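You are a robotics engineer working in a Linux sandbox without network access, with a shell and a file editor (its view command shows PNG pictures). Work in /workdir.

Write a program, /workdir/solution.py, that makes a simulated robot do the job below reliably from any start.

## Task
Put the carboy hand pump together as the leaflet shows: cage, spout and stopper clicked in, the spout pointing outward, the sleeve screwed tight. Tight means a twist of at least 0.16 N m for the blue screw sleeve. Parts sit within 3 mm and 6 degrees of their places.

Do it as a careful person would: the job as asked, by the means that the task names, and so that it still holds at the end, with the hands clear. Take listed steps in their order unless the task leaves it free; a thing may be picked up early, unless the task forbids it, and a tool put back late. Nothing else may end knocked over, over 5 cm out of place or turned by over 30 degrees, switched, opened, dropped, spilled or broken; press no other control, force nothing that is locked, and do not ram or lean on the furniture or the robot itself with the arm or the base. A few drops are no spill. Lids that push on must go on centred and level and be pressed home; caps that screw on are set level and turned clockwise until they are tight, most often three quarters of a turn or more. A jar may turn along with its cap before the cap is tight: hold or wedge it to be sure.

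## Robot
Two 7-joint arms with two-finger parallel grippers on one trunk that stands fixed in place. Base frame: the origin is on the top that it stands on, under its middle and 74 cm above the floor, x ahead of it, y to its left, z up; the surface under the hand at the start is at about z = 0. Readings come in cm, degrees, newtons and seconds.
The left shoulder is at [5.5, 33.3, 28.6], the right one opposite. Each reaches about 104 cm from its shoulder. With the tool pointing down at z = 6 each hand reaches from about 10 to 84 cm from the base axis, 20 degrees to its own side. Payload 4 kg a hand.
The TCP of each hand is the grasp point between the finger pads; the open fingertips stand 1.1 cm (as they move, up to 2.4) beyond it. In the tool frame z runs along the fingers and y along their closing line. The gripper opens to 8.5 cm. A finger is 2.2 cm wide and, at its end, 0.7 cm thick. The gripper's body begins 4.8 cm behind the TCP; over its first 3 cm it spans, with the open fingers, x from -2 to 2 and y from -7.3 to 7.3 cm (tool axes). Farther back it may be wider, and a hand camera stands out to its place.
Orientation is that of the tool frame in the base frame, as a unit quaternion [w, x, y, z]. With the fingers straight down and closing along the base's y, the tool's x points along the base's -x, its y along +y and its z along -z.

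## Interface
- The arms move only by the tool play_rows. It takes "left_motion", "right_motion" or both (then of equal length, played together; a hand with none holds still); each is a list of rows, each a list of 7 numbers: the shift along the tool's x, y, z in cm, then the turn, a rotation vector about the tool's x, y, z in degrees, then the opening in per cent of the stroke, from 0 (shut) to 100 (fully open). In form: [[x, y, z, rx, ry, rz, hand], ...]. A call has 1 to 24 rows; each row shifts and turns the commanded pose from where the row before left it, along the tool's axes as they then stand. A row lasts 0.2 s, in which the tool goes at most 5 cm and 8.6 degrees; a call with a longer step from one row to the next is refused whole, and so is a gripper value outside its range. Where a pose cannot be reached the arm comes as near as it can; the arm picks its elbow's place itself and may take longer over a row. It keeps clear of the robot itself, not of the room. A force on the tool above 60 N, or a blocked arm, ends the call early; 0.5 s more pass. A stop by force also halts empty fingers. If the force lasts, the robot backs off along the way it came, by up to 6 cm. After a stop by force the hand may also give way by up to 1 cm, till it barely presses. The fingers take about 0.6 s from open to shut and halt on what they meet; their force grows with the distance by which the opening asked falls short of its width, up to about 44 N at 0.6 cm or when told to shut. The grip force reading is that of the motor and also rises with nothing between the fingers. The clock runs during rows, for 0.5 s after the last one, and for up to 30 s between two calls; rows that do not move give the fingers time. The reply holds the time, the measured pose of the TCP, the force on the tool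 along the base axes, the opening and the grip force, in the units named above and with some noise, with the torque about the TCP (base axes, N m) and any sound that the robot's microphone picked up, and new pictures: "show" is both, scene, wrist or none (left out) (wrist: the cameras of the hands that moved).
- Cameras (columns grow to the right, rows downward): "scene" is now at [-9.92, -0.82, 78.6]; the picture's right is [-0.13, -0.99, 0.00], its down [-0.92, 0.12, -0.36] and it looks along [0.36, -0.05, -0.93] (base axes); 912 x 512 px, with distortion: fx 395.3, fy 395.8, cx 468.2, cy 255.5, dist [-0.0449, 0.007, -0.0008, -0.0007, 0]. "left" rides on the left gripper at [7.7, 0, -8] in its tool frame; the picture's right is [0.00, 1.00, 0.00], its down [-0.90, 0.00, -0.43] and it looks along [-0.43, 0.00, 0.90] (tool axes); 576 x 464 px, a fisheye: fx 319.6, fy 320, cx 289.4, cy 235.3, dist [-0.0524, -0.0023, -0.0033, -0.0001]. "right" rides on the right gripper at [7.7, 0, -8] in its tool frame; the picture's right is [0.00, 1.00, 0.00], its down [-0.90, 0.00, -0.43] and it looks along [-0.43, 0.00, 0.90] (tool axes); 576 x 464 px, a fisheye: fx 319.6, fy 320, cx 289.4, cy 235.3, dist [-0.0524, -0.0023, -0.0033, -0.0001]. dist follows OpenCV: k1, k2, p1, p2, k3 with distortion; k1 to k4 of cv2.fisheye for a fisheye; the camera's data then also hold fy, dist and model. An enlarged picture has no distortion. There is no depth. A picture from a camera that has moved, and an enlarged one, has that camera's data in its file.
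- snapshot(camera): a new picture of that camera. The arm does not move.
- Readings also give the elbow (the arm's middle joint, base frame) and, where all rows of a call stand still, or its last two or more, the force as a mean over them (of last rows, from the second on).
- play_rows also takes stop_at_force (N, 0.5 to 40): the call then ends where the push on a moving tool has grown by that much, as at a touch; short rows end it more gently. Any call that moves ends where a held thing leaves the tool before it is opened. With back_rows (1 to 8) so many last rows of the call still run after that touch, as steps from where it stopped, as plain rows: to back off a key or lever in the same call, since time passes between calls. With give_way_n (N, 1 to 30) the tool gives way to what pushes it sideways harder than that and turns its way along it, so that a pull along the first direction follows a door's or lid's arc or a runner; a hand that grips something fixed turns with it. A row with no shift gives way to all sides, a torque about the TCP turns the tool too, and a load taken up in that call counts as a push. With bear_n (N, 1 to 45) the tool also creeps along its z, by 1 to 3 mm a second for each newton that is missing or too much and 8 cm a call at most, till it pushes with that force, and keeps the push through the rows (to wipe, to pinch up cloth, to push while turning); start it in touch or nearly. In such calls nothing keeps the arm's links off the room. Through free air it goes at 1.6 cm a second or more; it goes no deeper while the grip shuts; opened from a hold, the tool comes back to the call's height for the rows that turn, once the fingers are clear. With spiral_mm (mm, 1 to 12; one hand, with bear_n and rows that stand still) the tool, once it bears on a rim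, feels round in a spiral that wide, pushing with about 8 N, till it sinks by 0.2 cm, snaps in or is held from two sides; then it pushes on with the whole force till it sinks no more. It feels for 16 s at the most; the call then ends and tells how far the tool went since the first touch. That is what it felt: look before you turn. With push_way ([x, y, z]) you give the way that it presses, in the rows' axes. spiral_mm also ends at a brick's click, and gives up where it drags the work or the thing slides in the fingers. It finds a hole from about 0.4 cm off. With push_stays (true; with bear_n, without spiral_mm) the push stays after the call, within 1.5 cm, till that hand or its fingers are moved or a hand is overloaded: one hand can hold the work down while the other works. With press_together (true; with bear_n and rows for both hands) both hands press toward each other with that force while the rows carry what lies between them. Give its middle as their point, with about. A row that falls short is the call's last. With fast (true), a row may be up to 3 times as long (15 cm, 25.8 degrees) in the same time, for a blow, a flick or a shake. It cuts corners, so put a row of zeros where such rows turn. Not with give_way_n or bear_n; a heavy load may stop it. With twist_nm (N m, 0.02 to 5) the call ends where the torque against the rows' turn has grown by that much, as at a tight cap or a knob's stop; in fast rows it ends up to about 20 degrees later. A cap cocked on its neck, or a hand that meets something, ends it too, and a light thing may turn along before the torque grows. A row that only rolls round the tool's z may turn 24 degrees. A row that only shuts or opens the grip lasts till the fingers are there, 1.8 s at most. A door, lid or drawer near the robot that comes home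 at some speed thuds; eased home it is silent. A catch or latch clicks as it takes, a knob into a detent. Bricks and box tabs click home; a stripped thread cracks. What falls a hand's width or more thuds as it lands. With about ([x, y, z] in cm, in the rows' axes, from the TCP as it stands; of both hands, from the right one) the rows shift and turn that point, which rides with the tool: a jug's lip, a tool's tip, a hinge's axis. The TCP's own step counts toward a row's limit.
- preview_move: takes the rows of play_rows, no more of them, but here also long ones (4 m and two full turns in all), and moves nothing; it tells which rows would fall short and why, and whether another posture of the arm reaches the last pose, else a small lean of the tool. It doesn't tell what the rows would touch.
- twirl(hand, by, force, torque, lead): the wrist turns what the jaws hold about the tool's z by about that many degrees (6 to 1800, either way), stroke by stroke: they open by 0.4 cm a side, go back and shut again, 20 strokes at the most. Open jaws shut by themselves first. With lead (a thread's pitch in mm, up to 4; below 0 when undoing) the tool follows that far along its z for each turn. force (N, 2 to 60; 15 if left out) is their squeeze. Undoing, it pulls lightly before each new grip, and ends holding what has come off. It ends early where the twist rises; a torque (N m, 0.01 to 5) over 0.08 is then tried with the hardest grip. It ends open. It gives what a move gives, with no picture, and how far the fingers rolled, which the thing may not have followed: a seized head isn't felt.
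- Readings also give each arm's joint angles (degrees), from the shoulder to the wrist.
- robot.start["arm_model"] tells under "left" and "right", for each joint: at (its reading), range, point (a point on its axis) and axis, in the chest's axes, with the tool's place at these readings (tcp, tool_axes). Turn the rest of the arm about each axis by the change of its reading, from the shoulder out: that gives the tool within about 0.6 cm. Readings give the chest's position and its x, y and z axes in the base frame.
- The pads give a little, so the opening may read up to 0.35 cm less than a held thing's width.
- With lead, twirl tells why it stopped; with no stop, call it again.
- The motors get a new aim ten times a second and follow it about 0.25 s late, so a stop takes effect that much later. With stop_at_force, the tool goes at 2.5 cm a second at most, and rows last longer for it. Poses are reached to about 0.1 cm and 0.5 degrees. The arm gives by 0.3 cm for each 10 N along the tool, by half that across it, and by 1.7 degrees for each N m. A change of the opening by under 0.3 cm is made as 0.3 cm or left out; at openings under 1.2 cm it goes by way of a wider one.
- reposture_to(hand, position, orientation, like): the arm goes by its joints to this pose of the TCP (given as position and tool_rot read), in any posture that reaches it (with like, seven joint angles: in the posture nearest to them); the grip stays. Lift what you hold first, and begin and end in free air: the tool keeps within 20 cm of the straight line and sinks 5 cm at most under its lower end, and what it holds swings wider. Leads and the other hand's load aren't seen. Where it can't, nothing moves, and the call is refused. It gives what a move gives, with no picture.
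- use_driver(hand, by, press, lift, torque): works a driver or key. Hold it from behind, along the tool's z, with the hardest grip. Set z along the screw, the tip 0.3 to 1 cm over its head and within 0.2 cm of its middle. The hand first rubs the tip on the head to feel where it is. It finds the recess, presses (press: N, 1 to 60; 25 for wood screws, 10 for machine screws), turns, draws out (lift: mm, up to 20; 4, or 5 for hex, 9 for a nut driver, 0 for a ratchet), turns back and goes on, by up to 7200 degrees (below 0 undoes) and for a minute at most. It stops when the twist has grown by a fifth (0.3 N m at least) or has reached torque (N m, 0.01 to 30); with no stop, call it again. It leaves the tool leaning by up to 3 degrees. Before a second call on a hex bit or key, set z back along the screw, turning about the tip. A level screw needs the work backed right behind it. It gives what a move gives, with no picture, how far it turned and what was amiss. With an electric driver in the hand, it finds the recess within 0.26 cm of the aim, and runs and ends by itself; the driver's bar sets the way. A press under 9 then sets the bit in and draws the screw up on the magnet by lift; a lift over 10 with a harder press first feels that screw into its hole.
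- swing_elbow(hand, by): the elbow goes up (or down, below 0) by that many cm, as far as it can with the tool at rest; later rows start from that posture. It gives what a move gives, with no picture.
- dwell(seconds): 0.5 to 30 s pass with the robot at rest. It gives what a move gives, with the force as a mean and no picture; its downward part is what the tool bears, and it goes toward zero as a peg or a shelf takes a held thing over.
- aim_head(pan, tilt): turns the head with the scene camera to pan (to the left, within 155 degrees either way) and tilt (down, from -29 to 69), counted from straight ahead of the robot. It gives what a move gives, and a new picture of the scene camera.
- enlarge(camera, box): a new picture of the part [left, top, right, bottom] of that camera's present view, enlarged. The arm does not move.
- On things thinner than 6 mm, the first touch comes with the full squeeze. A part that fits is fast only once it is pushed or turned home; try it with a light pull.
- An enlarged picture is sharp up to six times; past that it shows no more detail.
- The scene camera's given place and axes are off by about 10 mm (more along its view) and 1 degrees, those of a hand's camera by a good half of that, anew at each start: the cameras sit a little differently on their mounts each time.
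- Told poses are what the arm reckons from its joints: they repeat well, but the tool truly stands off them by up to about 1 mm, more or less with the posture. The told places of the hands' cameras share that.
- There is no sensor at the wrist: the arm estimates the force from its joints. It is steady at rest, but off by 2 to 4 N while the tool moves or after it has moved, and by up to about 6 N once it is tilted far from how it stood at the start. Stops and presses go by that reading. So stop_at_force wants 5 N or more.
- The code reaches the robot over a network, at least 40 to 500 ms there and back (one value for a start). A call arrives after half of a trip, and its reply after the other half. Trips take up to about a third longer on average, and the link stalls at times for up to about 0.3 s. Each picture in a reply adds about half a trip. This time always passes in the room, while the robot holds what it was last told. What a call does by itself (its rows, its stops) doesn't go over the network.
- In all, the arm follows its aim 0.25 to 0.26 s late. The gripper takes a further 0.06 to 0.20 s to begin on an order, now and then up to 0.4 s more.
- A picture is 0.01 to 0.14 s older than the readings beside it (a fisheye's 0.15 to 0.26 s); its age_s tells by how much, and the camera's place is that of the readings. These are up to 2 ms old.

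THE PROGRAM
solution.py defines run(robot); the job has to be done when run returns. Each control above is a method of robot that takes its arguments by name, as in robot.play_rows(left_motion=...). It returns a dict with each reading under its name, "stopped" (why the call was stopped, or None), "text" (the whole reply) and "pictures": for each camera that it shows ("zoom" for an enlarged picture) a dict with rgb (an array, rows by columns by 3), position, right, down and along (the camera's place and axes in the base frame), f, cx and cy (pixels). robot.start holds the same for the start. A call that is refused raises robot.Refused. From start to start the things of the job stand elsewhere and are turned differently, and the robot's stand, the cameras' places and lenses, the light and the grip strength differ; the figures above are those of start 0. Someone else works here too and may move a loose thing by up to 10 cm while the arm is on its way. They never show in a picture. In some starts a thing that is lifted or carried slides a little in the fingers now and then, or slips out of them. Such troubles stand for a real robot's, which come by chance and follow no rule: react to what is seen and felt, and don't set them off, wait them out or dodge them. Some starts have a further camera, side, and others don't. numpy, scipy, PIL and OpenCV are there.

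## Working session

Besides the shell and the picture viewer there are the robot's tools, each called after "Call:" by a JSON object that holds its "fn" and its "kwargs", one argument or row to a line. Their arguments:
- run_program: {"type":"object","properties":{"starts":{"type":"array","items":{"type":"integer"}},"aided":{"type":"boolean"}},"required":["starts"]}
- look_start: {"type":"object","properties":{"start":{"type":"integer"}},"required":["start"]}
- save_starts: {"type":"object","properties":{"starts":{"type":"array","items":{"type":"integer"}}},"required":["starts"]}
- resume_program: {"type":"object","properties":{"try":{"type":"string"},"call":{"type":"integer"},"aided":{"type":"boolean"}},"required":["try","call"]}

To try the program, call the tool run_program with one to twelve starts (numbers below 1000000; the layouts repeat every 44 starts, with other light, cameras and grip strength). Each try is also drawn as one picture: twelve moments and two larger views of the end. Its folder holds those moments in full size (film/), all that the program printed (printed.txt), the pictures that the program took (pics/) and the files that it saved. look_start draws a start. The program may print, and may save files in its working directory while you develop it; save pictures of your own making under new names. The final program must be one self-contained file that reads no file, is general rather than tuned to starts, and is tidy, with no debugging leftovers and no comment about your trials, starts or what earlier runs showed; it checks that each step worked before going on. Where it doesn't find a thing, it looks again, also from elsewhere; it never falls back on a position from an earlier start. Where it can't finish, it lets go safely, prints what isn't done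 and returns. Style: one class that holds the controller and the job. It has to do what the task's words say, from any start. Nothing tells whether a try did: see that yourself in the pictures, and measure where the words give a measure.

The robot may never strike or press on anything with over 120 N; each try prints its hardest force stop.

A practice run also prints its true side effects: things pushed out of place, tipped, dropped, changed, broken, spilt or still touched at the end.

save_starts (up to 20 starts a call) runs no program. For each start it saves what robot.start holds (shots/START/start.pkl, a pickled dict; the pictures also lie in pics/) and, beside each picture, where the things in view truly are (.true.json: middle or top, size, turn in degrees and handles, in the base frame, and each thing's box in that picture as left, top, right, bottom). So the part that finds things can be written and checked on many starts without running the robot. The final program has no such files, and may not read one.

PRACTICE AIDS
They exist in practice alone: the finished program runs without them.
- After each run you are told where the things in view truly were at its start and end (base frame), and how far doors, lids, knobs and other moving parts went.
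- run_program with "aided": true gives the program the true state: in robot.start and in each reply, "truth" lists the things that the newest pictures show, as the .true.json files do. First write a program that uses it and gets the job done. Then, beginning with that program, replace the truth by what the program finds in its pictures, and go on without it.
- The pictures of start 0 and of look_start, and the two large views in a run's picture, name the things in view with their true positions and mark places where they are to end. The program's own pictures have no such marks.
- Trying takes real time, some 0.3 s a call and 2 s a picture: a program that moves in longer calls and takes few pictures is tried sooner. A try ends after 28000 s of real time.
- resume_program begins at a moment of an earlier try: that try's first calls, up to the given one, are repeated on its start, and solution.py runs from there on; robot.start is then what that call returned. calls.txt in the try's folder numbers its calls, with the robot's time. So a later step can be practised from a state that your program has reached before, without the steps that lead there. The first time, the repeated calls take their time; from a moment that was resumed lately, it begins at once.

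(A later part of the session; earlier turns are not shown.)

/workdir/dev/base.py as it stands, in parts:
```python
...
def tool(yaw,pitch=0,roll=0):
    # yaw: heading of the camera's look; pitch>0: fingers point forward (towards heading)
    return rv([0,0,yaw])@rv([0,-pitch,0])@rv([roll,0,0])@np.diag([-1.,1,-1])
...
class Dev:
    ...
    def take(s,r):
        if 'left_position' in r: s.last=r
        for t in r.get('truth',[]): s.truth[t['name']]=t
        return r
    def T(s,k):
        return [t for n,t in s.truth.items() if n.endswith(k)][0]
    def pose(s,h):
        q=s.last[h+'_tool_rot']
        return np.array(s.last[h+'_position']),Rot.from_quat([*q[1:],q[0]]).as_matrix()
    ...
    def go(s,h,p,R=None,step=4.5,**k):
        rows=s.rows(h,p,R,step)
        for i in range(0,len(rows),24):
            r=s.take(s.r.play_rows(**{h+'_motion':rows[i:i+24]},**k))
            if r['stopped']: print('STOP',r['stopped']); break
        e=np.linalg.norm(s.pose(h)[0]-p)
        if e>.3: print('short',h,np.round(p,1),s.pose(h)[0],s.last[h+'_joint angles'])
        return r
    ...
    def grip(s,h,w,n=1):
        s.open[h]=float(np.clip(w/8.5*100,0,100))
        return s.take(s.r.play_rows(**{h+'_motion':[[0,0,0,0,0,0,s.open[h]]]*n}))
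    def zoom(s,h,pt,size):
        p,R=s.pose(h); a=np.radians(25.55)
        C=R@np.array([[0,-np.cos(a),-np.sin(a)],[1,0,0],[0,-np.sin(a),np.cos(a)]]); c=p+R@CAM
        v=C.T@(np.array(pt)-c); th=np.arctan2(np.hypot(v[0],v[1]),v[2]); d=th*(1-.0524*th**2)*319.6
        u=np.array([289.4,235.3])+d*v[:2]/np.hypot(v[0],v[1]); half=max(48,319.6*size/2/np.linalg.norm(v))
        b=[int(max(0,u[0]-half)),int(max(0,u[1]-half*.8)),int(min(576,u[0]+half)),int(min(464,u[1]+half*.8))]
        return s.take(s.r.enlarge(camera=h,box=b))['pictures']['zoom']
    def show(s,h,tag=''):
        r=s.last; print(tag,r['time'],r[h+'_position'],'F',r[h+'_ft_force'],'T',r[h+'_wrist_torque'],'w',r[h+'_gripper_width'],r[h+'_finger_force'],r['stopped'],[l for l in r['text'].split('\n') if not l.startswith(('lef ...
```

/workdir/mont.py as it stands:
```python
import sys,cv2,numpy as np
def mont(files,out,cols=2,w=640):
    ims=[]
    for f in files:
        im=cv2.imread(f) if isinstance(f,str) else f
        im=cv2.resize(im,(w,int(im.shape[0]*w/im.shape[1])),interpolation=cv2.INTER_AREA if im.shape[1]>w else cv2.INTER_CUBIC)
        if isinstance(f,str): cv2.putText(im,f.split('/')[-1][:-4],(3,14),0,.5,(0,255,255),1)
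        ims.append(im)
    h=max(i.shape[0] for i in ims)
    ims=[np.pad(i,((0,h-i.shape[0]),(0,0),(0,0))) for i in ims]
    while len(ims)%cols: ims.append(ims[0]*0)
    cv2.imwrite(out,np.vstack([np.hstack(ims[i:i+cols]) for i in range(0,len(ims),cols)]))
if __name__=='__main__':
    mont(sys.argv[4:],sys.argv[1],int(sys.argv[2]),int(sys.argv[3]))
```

View /workdir/m.png

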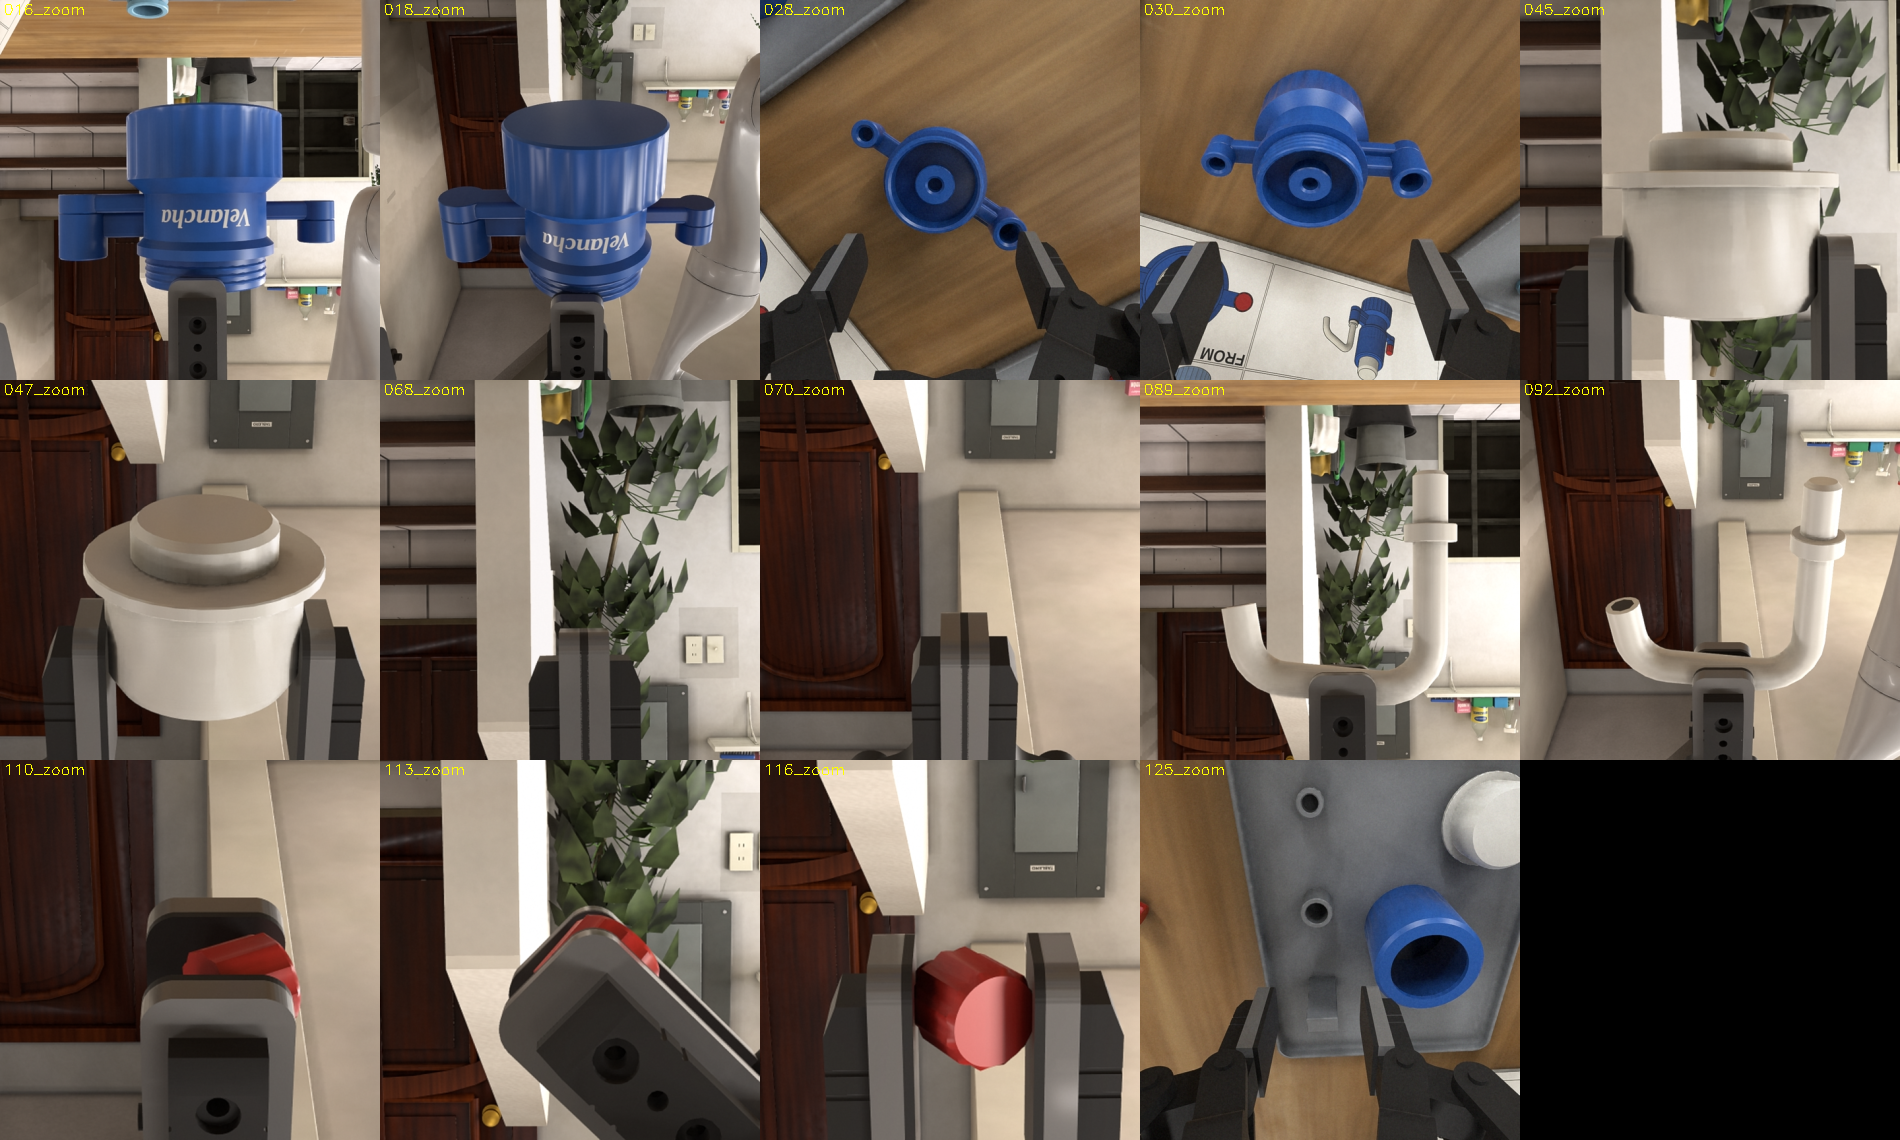

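```bash
cd /workdir/dev; cat > rect.py <<'E'
import pickle,sys,numpy as np,cv2
from scipy.spatial.transform import Rotation as Rot
def proj(z,P):
    v=P-np.array(z['position']); x=v@np.array(z['right']); y=v@np.array(z['down']); w=v@np.array(z['along'])
    return np.stack([z['cx']+z['f']*x/w,z['cy']+z.get('fy',z['f'])*y/w],-1)
def rect(z,o,u,v,ur,vr,ppc,grid=.5):
    a=np.arange(ur[0],ur[1],1/ppc); b=np.arange(vr[1],vr[0],-1/ppc)
    A,B=np.meshgrid(a,b); P=np.array(o)+A[...,None]*np.array(u)+B[...,None]*np.array(v)
    q=proj(z,P).astype(np.float32)
    im=cv2.remap(z['rgb'][...,::-1].copy(),q[...,0],q[...,1],cv2.INTER_CUBIC)
    ov=im.copy()
    for x in np.arange(np.ceil(ur[0]/grid)*grid,ur[1],grid):
        X=int(round((x-ur[0])*ppc)); cv2.line(ov,(X,0),(X,im.shape[0]),(0,255,0) if abs(x-round(x))<1e-6 else (0,255,255),1)
    for y in np.arange(np.ceil(vr[0]/grid)*grid,vr[1],grid):
        Y=int(round((vr[1]-y)*ppc)); cv2.line(ov,(0,Y),(im.shape[1],Y),(0,255,0) if abs(y-round(y))<1e-6 else (0,255,255),1)
    im=cv2.addWeighted(im,.7,ov,.3,0)
    for x in range(int(np.ceil(ur[0])),int(ur[1])+1): cv2.putText(im,str(x),(int((x-ur[0])*ppc)+2,12),0,.45,(0,255,0),1)
    for y in range(int(np.ceil(vr[0])),int(vr[1])+1): cv2.putText(im,str(y),(2,int((vr[1]-y)*ppc)-2),0,.45,(0,255,0),1)
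    return im
E
python3 - <<'E'
import sys; sys.path.insert(0,'/workdir/dev')
from rect import *
L={t[0]:t for f in('006','007') for t in pickle.load(open(f'/workdir/runs/{f}_start6/log.pkl','rb'))}
for k,t in L.items(): print(k,t[2]['rgb'].shape,t[2]['f'],t[3]['left_position'],t[3]['right_position'])
t=L['body_side']; o=np.array(t[3]['left_position'])-[0,0,8.8]
a=rect(t[2],o,[1,0,0],[0,0,1],(-7,7),(-1,8.5),100)
cv2.imwrite('/workdir/m.png',a)
t=L['spout_side']; o=np.array(t[3]['left_position'])-[0,0,9.85]
a=rect(t[2],o,[1,0,0],[0,0,1],(-5,5),(-.5,9.5),90)
t=L['top_side']; o=np.array(t[3]['left_position'])-[0,0,4.4]
b=rect(t[2],o,[1,0,0],[0,0,1],(-3,3),(-1,5),150)
cv2.imwrite('/workdir/m2.png',np.hstack([a[:900],b[:900]]))
E
```

```text
valve_side (576, 576, 3) 1553.3 [29.99, 11.5, 31.98] [30.02, 0.05, 30.0]
valve_under (576, 576, 3) 1540.3 [29.98, 11.79, 26.89] [30.02, 0.05, 30.01]
grip_front (576, 576, 3) 436.1 [30.03, 19.43, 43.48] [30.02, 0.05, 29.99]
grip_side (576, 576, 3) 437.9 [30.08, 19.55, 43.46] [30.02, 0.03, 29.98]
cage_side (576, 576, 3) 1553.3 [30.01, 11.43, 32.26] [30.05, 0.04, 29.9]
cage_under (576, 576, 3) 1540.3 [30.0, 11.84, 27.14] [30.04, 0.04, 29.91]
bellows_side (576, 576, 3) 1540.3 [30.02, 11.49, 31.56] [29.86, 0.02, 30.0]
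bellows_under (576, 576, 3) 1553.3 [30.0, 11.81, 26.41] [29.86, 0.02, 30.01]
body_side (576, 576, 3) 721.4 [30.0, 0.02, 29.91] [29.99, -11.44, 28.42]
body_under (576, 576, 3) 720.7 [30.0, 0.02, 29.92] [29.94, -11.8, 23.35]
body_top (576, 576, 3) 384.2 [31.69, 4.19, 10.04] [27.99, -49.95, 40.0]
body_obl (576, 576, 3) 478.7 [30.07, 1.37, 12.62] [27.98, -49.95, 40.0]
top_side (576, 576, 3) 1540.3 [30.03, -0.01, 30.04] [29.97, -11.44, 31.0]
top_under (576, 576, 3) 1553.3 [30.03, -0.01, 30.05] [30.0, -11.87, 25.81]
sleeve_side (576, 576, 3) 1367.2 [29.92, 0.02, 29.93] [29.93, -11.42, 30.15]
sleeve_under (576, 576, 3) 1367.2 [29.92, 0.03, 29.94] [30.05, -11.85, 25.03]
spout_side (576, 576, 3) 924.8 [29.9, -0.04, 29.99] [29.97, -11.47, 28.22]
spout_under (576, 576, 3) 918.2 [29.91, -0.03, 30.0] [29.98, -11.78, 23.04]
stopper_side (576, 576, 3) 1890.4 [29.87, 0.02, 29.99] [29.98, -9.93, 26.62]
stopper_side2 (576, 576, 3) 1890.4 [30.07, -0.04, 30.02] [31.13, -9.96, 30.73]
stopper_end (576, 576, 3) 1890.4 [29.98, 0.0, 30.05] [29.98, -10.08, 28.37]
tray (576, 576, 3) 474.0 [28.34, -23.99, 11.73] [27.99, -49.96, 39.97]
```

View /workdir/m.png

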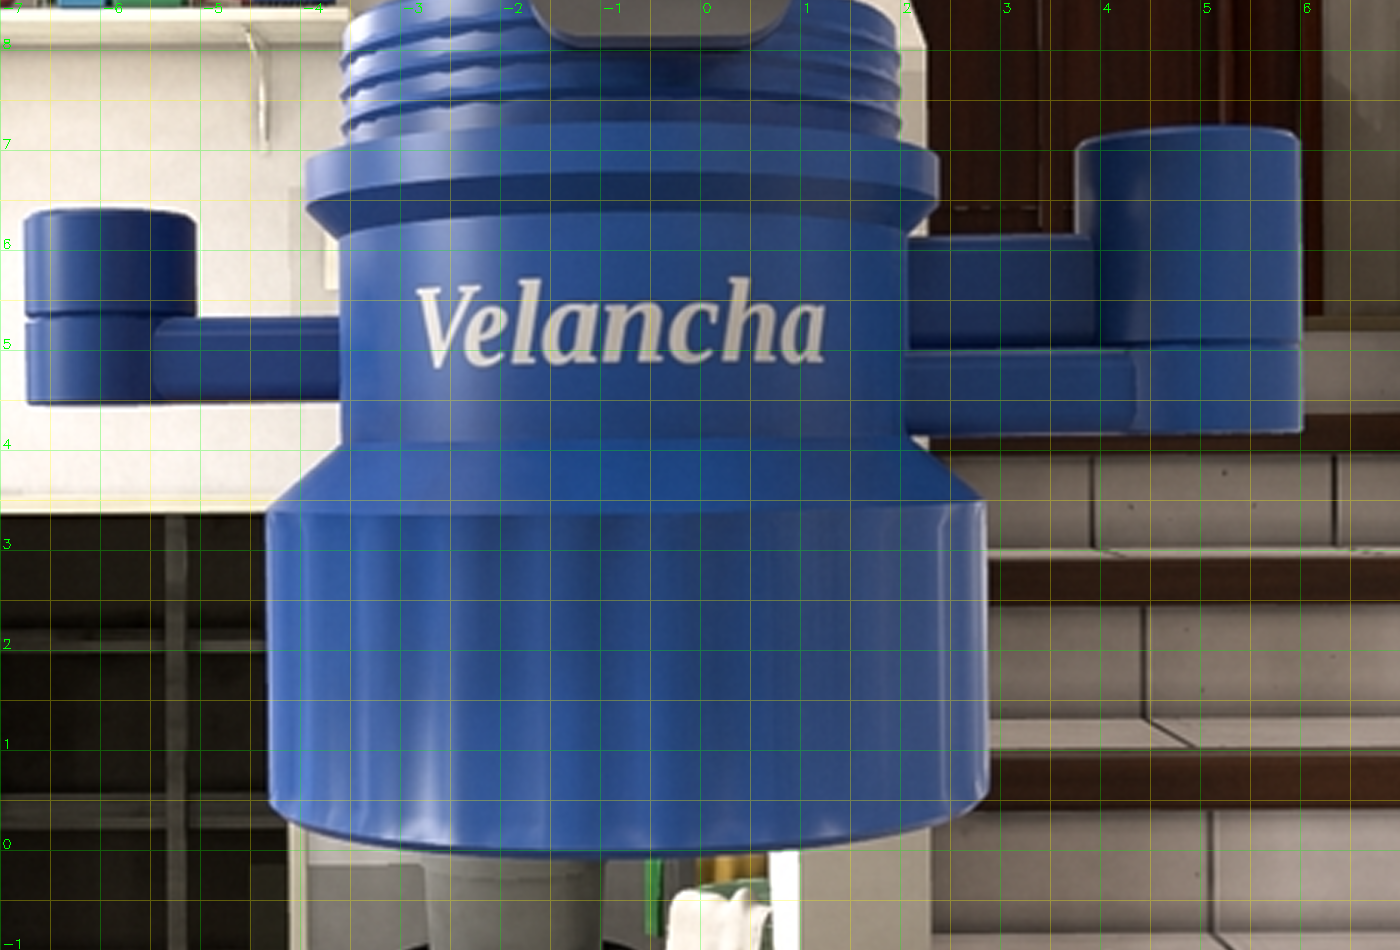

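View /workdir/m2.png

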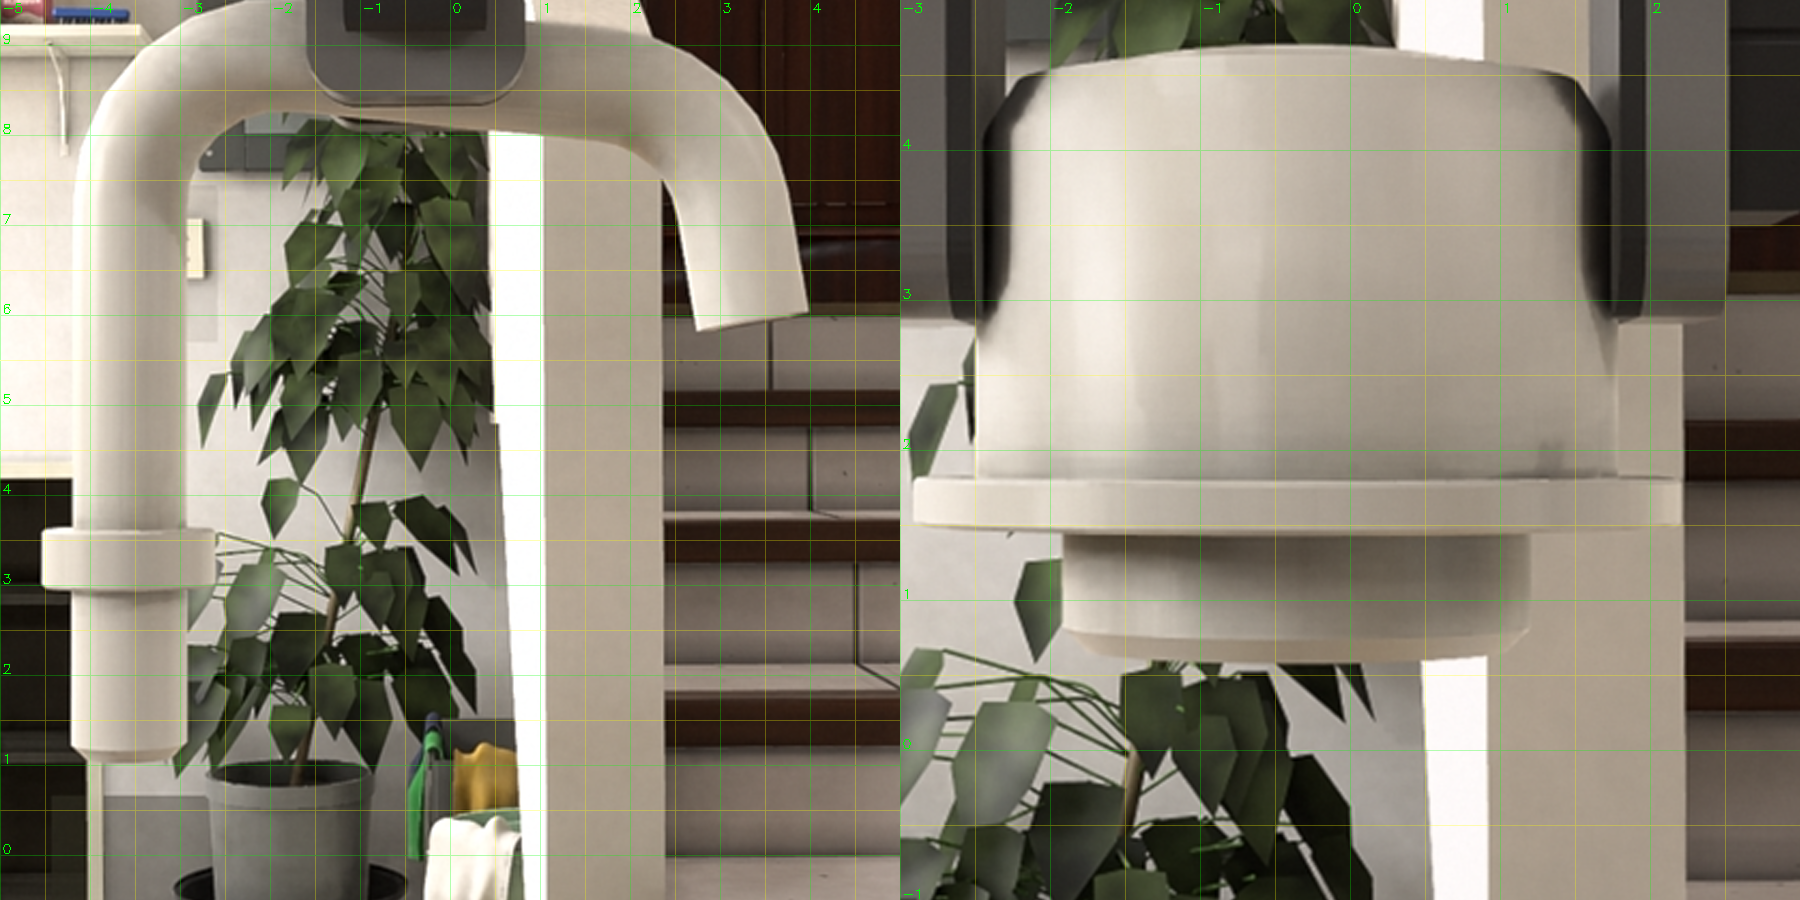

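```bash
cd /workdir/dev; python3 - <<'E'
import sys; sys.path.insert(0,'/workdir/dev')
from rect import *
L={t[0]:t for f in('006','007') for t in pickle.load(open(f'/workdir/runs/{f}_start6/log.pkl','rb'))}
ims=[]
for k,zg,rr,ppc in (('valve',2.5,1.5,190),('cage',3.3,2,140),('bellows',4.2,3,105)):
    t=L[k+'_side']; o=np.array(t[3]['right_position'])-[0,0,zg]
    ims.append(rect(t[2],o,[1,0,0],[0,0,1],(-rr,rr),(-.5,-.5+600/ppc),ppc)[:600])
a=np.hstack(ims)
ims=[]
for k in ('grip_front','grip_side'):
    t=L[k]; o=np.array(t[3]['right_position'])
    ims.append(rect(t[2],o,[1,0,0],[0,0,1],(-11,11),(-3,20),40,1)[:900])
cv2.imwrite('/workdir/m.png',a); cv2.imwrite('/workdir/m2.png',np.hstack(ims))
E
```

```text
(no output)
```

View /workdir/m.png

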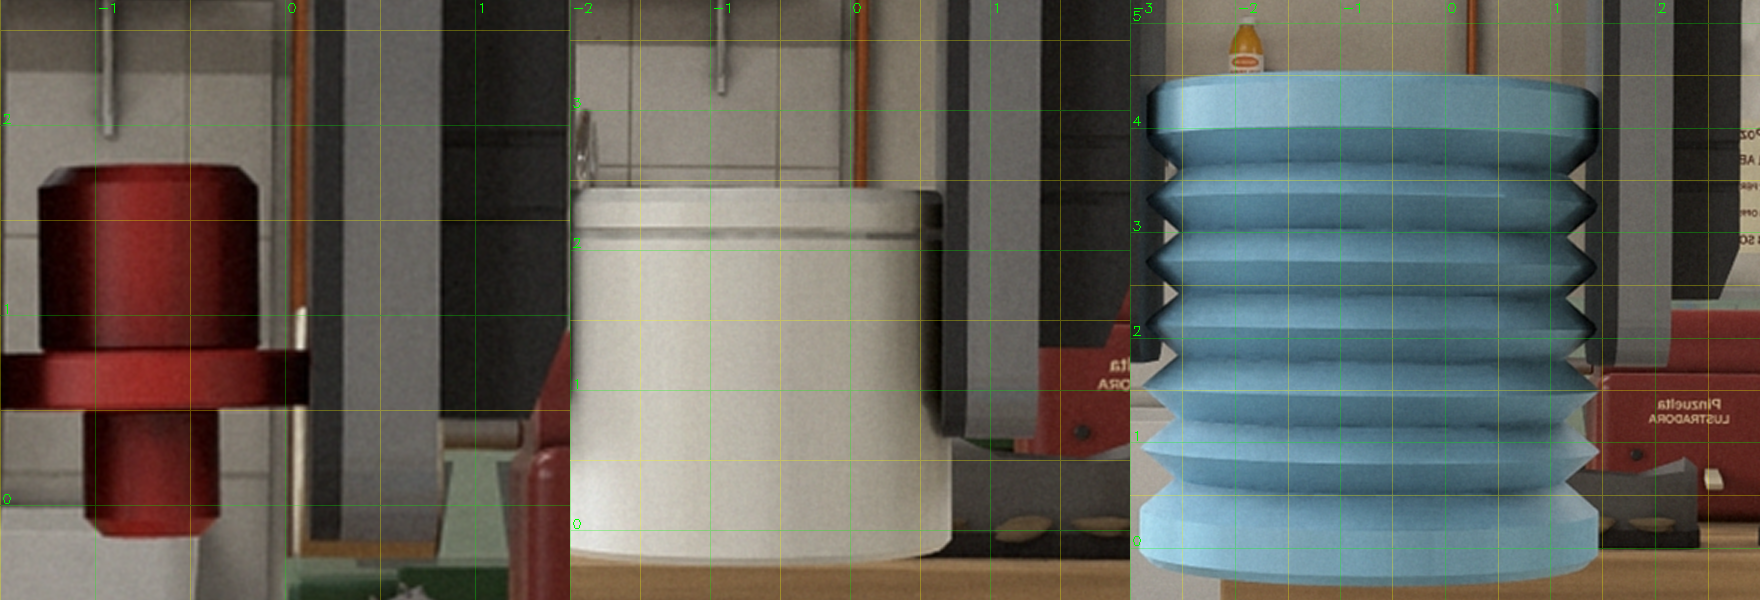

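View /workdir/m2.png

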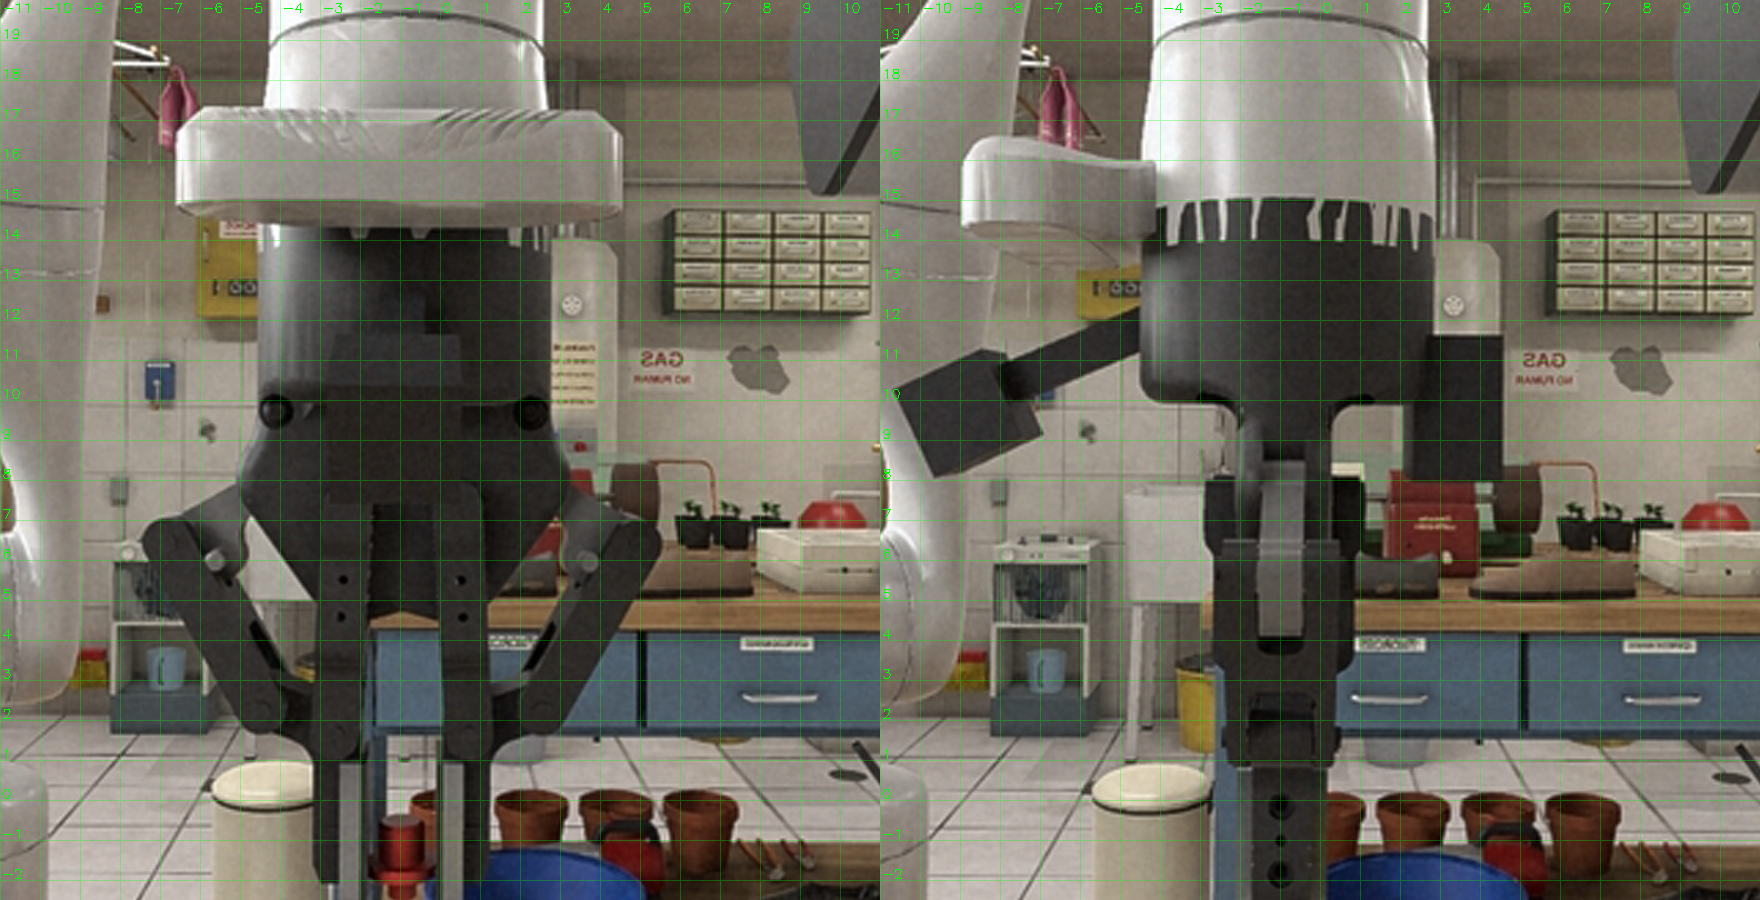

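```bash
cd /workdir/dev; cat >> base.py <<'E'
    def tip(s,w): return 2.4-5.715+np.sqrt(5.715**2-(w/2-.6)**2)
    def down(s,h,dz,n=None,**k):
        p,R=s.pose(h); n=n or int(np.ceil(abs(dz)/.3))
        v=R.T@[0,0,-dz/n]
        return s.take(s.r.play_rows(**{h+'_motion':[[*map(float,v),0,0,0,s.open[h]]]*n},**k))
    def still(s,h,n,**k):
        return s.take(s.r.play_rows(**{h+'_motion':[[0,0,0,0,0,0,s.open[h]]]*n},**k))
    def see(s):
        s.take(s.r.snapshot(camera='scene'))
    def axis(s):
        b=s.T('body'); a=np.radians(b['yaw']); u=np.array([np.cos(a),np.sin(a),0])
        c=np.array(b['centre'])-.415*u; c[2]=0
        return c,u
E
cat > e4.py <<'E'
def run(robot):
    d=Dev(robot)
    d.go('left',[28,45,36],tool(20)); d.go('right',[36,-20,32],tool(-20))
    robot.aim_head(pan=0,tilt=68)
    h='right'
    for k,tipz,w,wo,seat in (('valve',1.5,1.2,3,6),('cage',1.7,3,4.2,6),('bellows',3.0,4.5,5.7,6)):
        d.see(); c=np.array(d.T(k)['centre'])
        zg=tipz+d.tip(w)
        d.grip(h,wo)
        d.go(h,[c[0],c[1],15],tool(0)); d.take(robot.snapshot(camera=h)); c=np.array(d.T(k)['centre']); d.go(h,[c[0],c[1],15],tool(0)); d.go(h,[c[0],c[1],zg],step=2)
        d.grip(h,0); d.show(h,k); off=zg-.4
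        d.zoom(h,c,6)
        d.go(h,[c[0],c[1],off+11]); a,u=d.axis()
        d.go(h,a+[0,0,off+11]); d.take(robot.snapshot(camera=h)); a,u=d.axis(); z0={'valve':8,'cage':9,'bellows':9.5}[k]
        d.go(h,a+[0,0,off+z0]); d.go(h,a+[0,0,off+z0]); d.zoom(h,a+[0,0,7],9); d.show(h,'over')
        d.down(h,z0-5.5,stop_at_force=6); d.show(h,'touch'); print('bottom z',d.pose(h)[0][2]-off)
        if k=='cage':
            for f in (10,20,30,45):
                d.still(h,4,bear_n=f); d.show(h,f'bear{f}'); print('bottom z',d.pose(h)[0][2]-off)
        d.grip(h,wo); d.down(h,-6,2); d.zoom(h,a+[0,0,7],9); print(d.T(k),d.T('body'))
        d.go(h,a+[0,0,20])
E
cat base.py e4.py > ../solution.py
```

```text
(no output)
```

Call:
{"fn": "run_program", "kwargs": {
  "starts": [6],
  "aided": true
}}

```text
start 6: the program ran to its end; ended at 93 s after 64 calls; force stops 0; side effects: none; picture: runs/008_start6/film.png
truly, at the start (base frame, cm): hand pump body middle [30.2, 1.5, 3.7], turned 115.0 degrees; red mushroom valve middle [26.1, 26.2, 1.4], turned 109.0 degrees; pale blue bellows middle [34.9, 30.5, 2.7], turned -173.0 degrees; white push top middle [22.2, -14.7, 2.3], turned -32.0 degrees; white valve cage middle [21.8, 27.0, 1.7], turned 80.0 degrees; blue screw sleeve middle [34.6, -17.3, 3.1], turned -12.0 degrees; white spout middle [30.7, -24.1, 4.6], turned 2.0 degrees; red vent stopper middle [23.2, -23.4, 1.2], turned 23.0 degrees; hand pump leaflet middle [53.7, 5.2, 13.3], turned -87.0 degrees; valve parts tray middle [28.7, 28.2, 0.7], turned -91.0 degrees; spout parts tray middle [29.2, -19.4, 2.5], turned -88.0 degrees
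truly, at the end (base frame, cm): hand pump body middle [29.4, -7.2, 4.3], turned 124.0 degrees; red mushroom valve middle [29.6, -6.6, 7.7], turned 120.0 degrees; pale blue bellows middle [29.5, -7.7, 11.2], turned -172.0 degrees; white push top middle [22.2, -14.7, 2.3], turned -32.0 degrees; white valve cage middle [29.6, -6.6, 7.9], turned 82.0 degrees; blue screw sleeve middle [34.6, -17.3, 3.1], turned -12.0 degrees; white spout middle [30.7, -24.1, 4.6], turned 2.0 degrees; red vent stopper middle [23.2, -23.2, 1.2], turned 74.0 degrees; spout parts tray middle [29.2, -19.4, 2.5], turned -88.0 degrees; hand pump leaflet middle [53.7, 5.2, 13.3], turned -87.0 degrees; valve parts tray middle [28.7, 28.2, 0.7], turned -91.0 degrees
y as much as was asked; the commanded pose now lies on the row's line, as far along as the tool got ["right joints allow a turn about the tool's z of: [360.0, -110.0]", "stopped in row 12 (right hand): the force on the tool changed by as much as was asked; the commanded pose now lies on the row's line, as far along as the tool got"]
bottom z 6.141311046841791
bear10 57.6 [30.37, 1.07, 9.75] F [-0.4, -1.2, 9.9] T [-0.09, 0.09, 0.0] w 2.89 37.6 None ["right joints allow a turn about the tool's z of: [360.0, -110.0]"]
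bottom z 6.121311046841791
bear20 59.2 [30.37, 1.07, 9.74] F [-0.7, -2.1, 19.9] T [-0.14, 0.11, 0.01] w 2.89 37.6 None ["right joints allow a turn about the tool's z of: [360.0, -110.0]"]
bottom z 6.1113110468417915
bear30 61.0 [30.4, 1.06, 9.59] F [-1.8, -4.1, 29.8] T [-0.15, 0.09, 0.03] w 2.89 37.3 None ["right joints allow a turn about the tool's z of: [360.0, -110.0]", 'heard: snap']
bottom z 5.961311046841791
bear45 62.7 [30.46, 1.14, 9.17] F [-3.7, -7.5, 41.1] T [-0.17, 0.12, 0.04] w 2.89 37.1 None ["right joints allow a turn about the tool's z of: [360.0, -110.0]"]
bottom z 5.541311046841791
{'name': 'white valve cage', 'centre': [30.4, 0.9, 11.6], 'size': [3.0, 3.0, 2.6], 'yaw': 73.0, 'tilt': 0, 'foot_top_z': [10.3, 12.9]} {'name': 'hand pump body', 'centre': [30.2, 1.3, 7.9], 'size': [12.2, 6.8, 7.3], 'yaw': 114.0, 'tilt': 0, 'foot_top_z': [4.2, 11.6]}
bellows 78.2 [34.89, 30.45, 5.11] F [0.0, 0.0, 0.0] T [-0.16, -0.19, -0.08] w 4.45 38.2 None ["right joints allow a turn about the tool's z of: [300.0, -70.0]"]
over 86.1 [29.64, -7.55, 14.34] F [-0.4, 0.1, 0.7] T [0.06, -0.14, -0.16] w 4.45 37.4 None ["right joints allow a turn about the tool's z of: [360.0, -120.0]"]
touch 88.3 [29.64, -7.54, 13.91] F [-1.0, -0.2, 1.2] T [0.08, -0.3, -0.18] w 4.45 37.6 stopped in row 3 (right hand): the force on the tool changed by as much as was asked; the commanded pose now lies on the row's line, as far along as the tool got ["right joints allow a turn about the tool's z of: [360.0, -120.0]", "stopped in row 3 (right hand): the force on the tool changed by as much as was asked; the commanded pose now lies on the row's line, as far along as the tool got"]
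bottom z 9.153370900728012
{'name': 'pale blue bellows', 'centre': [29.5, -7.7, 11.2], 'size': [4.5, 4.5, 4.6], 'yaw': -172.0, 'tilt': 12, 'foot_top_z': [8.4, 14.0]} {'name': 'hand pump body', 'centre': [29.4, -7.2, 4.3], 'size': [12.2, 6.8, 7.3], 'yaw': 124.0, 'tilt': 14, 'foot_top_z': [-0.9, 9.5]}
```

```bash
cd /workdir; cut -c1-200 runs/008_start6/printed.txt | head -12; P=runs/008_start6/pics; python3 mont.py m.png 5 380 $P/*_zoom.png
```

```text
valve 20.3 [26.01, 26.16, 3.95] F [-0.6, -0.7, 0.7] T [0.15, -0.21, -0.01] w 1.2 38.0 None ["right joints allow a turn about the tool's z of: [310.0, -90.0]"]
over 27.2 [30.37, 1.09, 11.51] F [-0.6, 0.0, -0.4] T [0.1, -0.1, 0.03] w 1.2 37.8 None ["right joints allow a turn about the tool's z of: [360.0, -110.0]"]
touch 30.4 [30.35, 1.12, 9.61] F [-0.9, 0.3, 1.4] T [0.05, -0.13, -0.11] w 1.2 38.0 stopped in row 9 (right hand): the force on the tool changed by as much as was asked; the commanded pose now lies on
bottom z 6.109999999999999
{'name': 'red mushroom valve', 'centre': [30.4, 1.0, 7.1], 'size': [1.9, 1.9, 2.0], 'yaw': 108.0, 'tilt': 0, 'foot_top_z': [6.1, 8.1]} {'name': 'hand pump body', 'centre': [30.2, 1.4, 3.7], 'size': [1
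cage 44.5 [25.02, 33.07, 4.07] F [0.2, -0.7, -0.4] T [0.09, 0.02, -0.13] w 2.89 37.7 None ["right joints allow a turn about the tool's z of: [300.0, -80.0]"]
over 52.0 [30.4, 1.04, 12.61] F [-0.3, 0.5, 0.8] T [-0.04, -0.01, 0.0] w 2.89 37.7 None ["right joints allow a turn about the tool's z of: [360.0, -110.0]"]
touch 55.8 [30.34, 1.03, 9.77] F [0.6, 0.6, 2.0] T [-0.1, 0.07, 0.03] w 2.89 37.7 stopped in row 12 (right hand): the force on the tool changed by as much as was asked; the commanded pose now lies on 
bottom z 6.141311046841791
bear10 57.6 [30.37, 1.07, 9.75] F [-0.4, -1.2, 9.9] T [-0.09, 0.09, 0.0] w 2.89 37.6 None ["right joints allow a turn about the tool's z of: [360.0, -110.0]"]
bottom z 6.121311046841791
bear20 59.2 [30.37, 1.07, 9.74] F [-0.7, -2.1, 19.9] T [-0.14, 0.11, 0.01] w 2.89 37.6 None ["right joints allow a turn about the tool's z of: [360.0, -110.0]"]
```

View /workdir/m.png

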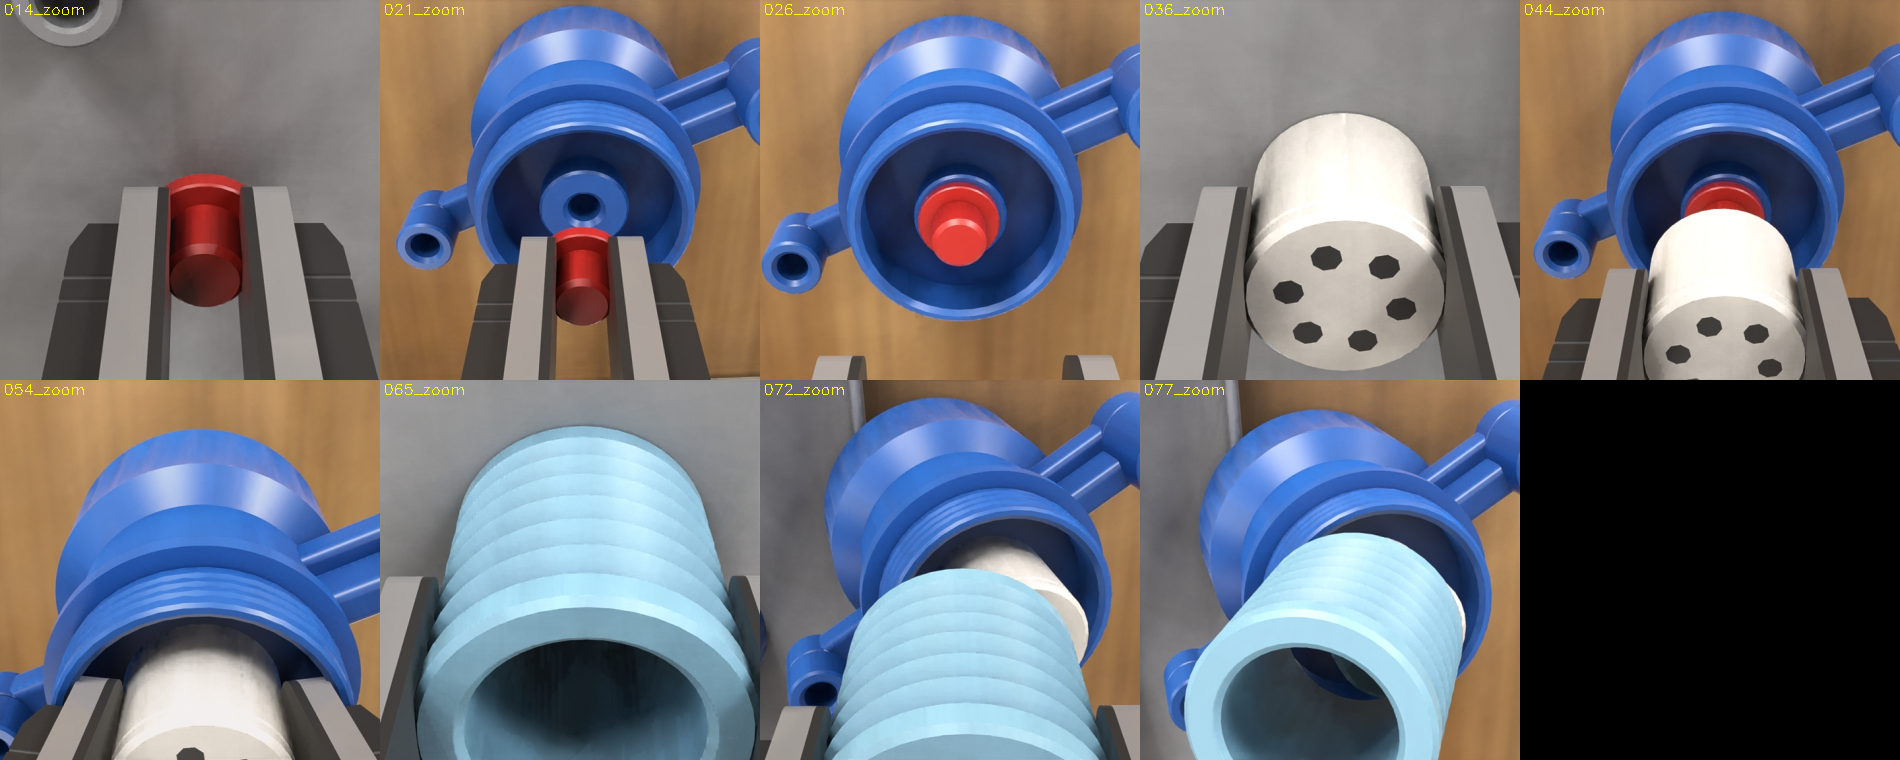

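```bash
cd /workdir/dev; python3 - <<'E'
s=open('base.py').read()
i=s.index('    def show'); j=s.index('    def tip')
s=s[:i]+'''    def show(s,h,tag=''):
        r=s.last; print(tag,r['time'],r[h+'_position'],'F',r[h+'_ft_force'],'T',r[h+'_wrist_torque'],'w',r[h+'_gripper_width'],r[h+'_finger_force'],[l[:160] for l in r['text'].split('\\n') if not l.startswith(('left','right','chest','head','time'))])
    def brief(s,*ks):
        print('   ',[(k,s.T(k)['centre'],s.T(k)['yaw'],s.T(k)['tilt']) for k in ks])
'''+s[j:]
open('base.py','w').write(s)
E
cat > e4.py <<'E'
def run(robot):
    d=Dev(robot)
    d.go('left',[28,45,36],tool(20)); d.go('right',[36,-20,32],tool(-20))
    robot.aim_head(pan=0,tilt=68)
    for h,k,tipz,w,wo,z0,z1 in (('right','valve',1.5,1.2,3,8,5.5),('right','cage',1.9,3,4.2,9,5.5),('right','bellows',3.0,4.5,5.7,9.3,5.5),('left','top',2.4,4,5.5,11.5,9),('left','sleeve',3.2,6,7.5,14.3,6)):
        if k=='top': d.go('right',[36,-45,32],tool(-20))
        Y=tool(0 if h=='right' else 10)
        d.see(); c=np.array(d.T(k)['centre'])
        zg=tipz+d.tip(w)
        d.grip(h,wo)
        d.go(h,[c[0],c[1],20],Y); d.go(h,[c[0],c[1],12],Y); d.take(robot.snapshot(camera=h)); c=np.array(d.T(k)['centre']); d.go(h,[c[0],c[1],12],Y); d.go(h,[c[0],c[1],zg],step=2)
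        d.grip(h,0); d.show(h,k); off=zg-.4
        d.zoom(h,c,8)
        d.go(h,[c[0],c[1],off+z0+2]); a,u=d.axis()
        d.go(h,a+[0,0,off+z0+2]); d.take(robot.snapshot(camera=h)); a,u=d.axis()
        d.go(h,a+[0,0,off+z0]); d.go(h,a+[0,0,off+z0]); d.zoom(h,a+[0,0,z0-1],10); d.brief(k,'body')
        d.down(h,z0-z1,n=20,stop_at_force=6); d.show(h,'touch'); print('bottom z',d.pose(h)[0][2]-off)
        d.still(h,3,bear_n=8); d.show(h,'bear'); print('bottom z',d.pose(h)[0][2]-off)
        if k=='sleeve':
            d.zoom(h,a+[0,0,7],12); d.brief(k,'body','top','bellows'); break
        d.grip(h,wo); d.down(h,-3,2)
        if k=='cage':
            d.grip(h,0); d.down(h,2.5,stop_at_force=6); d.show(h,'tip')
            for f in (15,20,25,30,35,40,45):
                r=d.still(h,3,bear_n=f); d.show(h,f'bear{f}')
                if 'snap' in r['text']: break
            d.down(h,-3,2); d.grip(h,wo)
        d.down(h,-3,2)
        d.zoom(h,a+[0,0,7],12); d.brief(k,'body')
        d.go(h,a+[0,0,22])
E
cat base.py e4.py > ../solution.py
```

```text
(no output)
```

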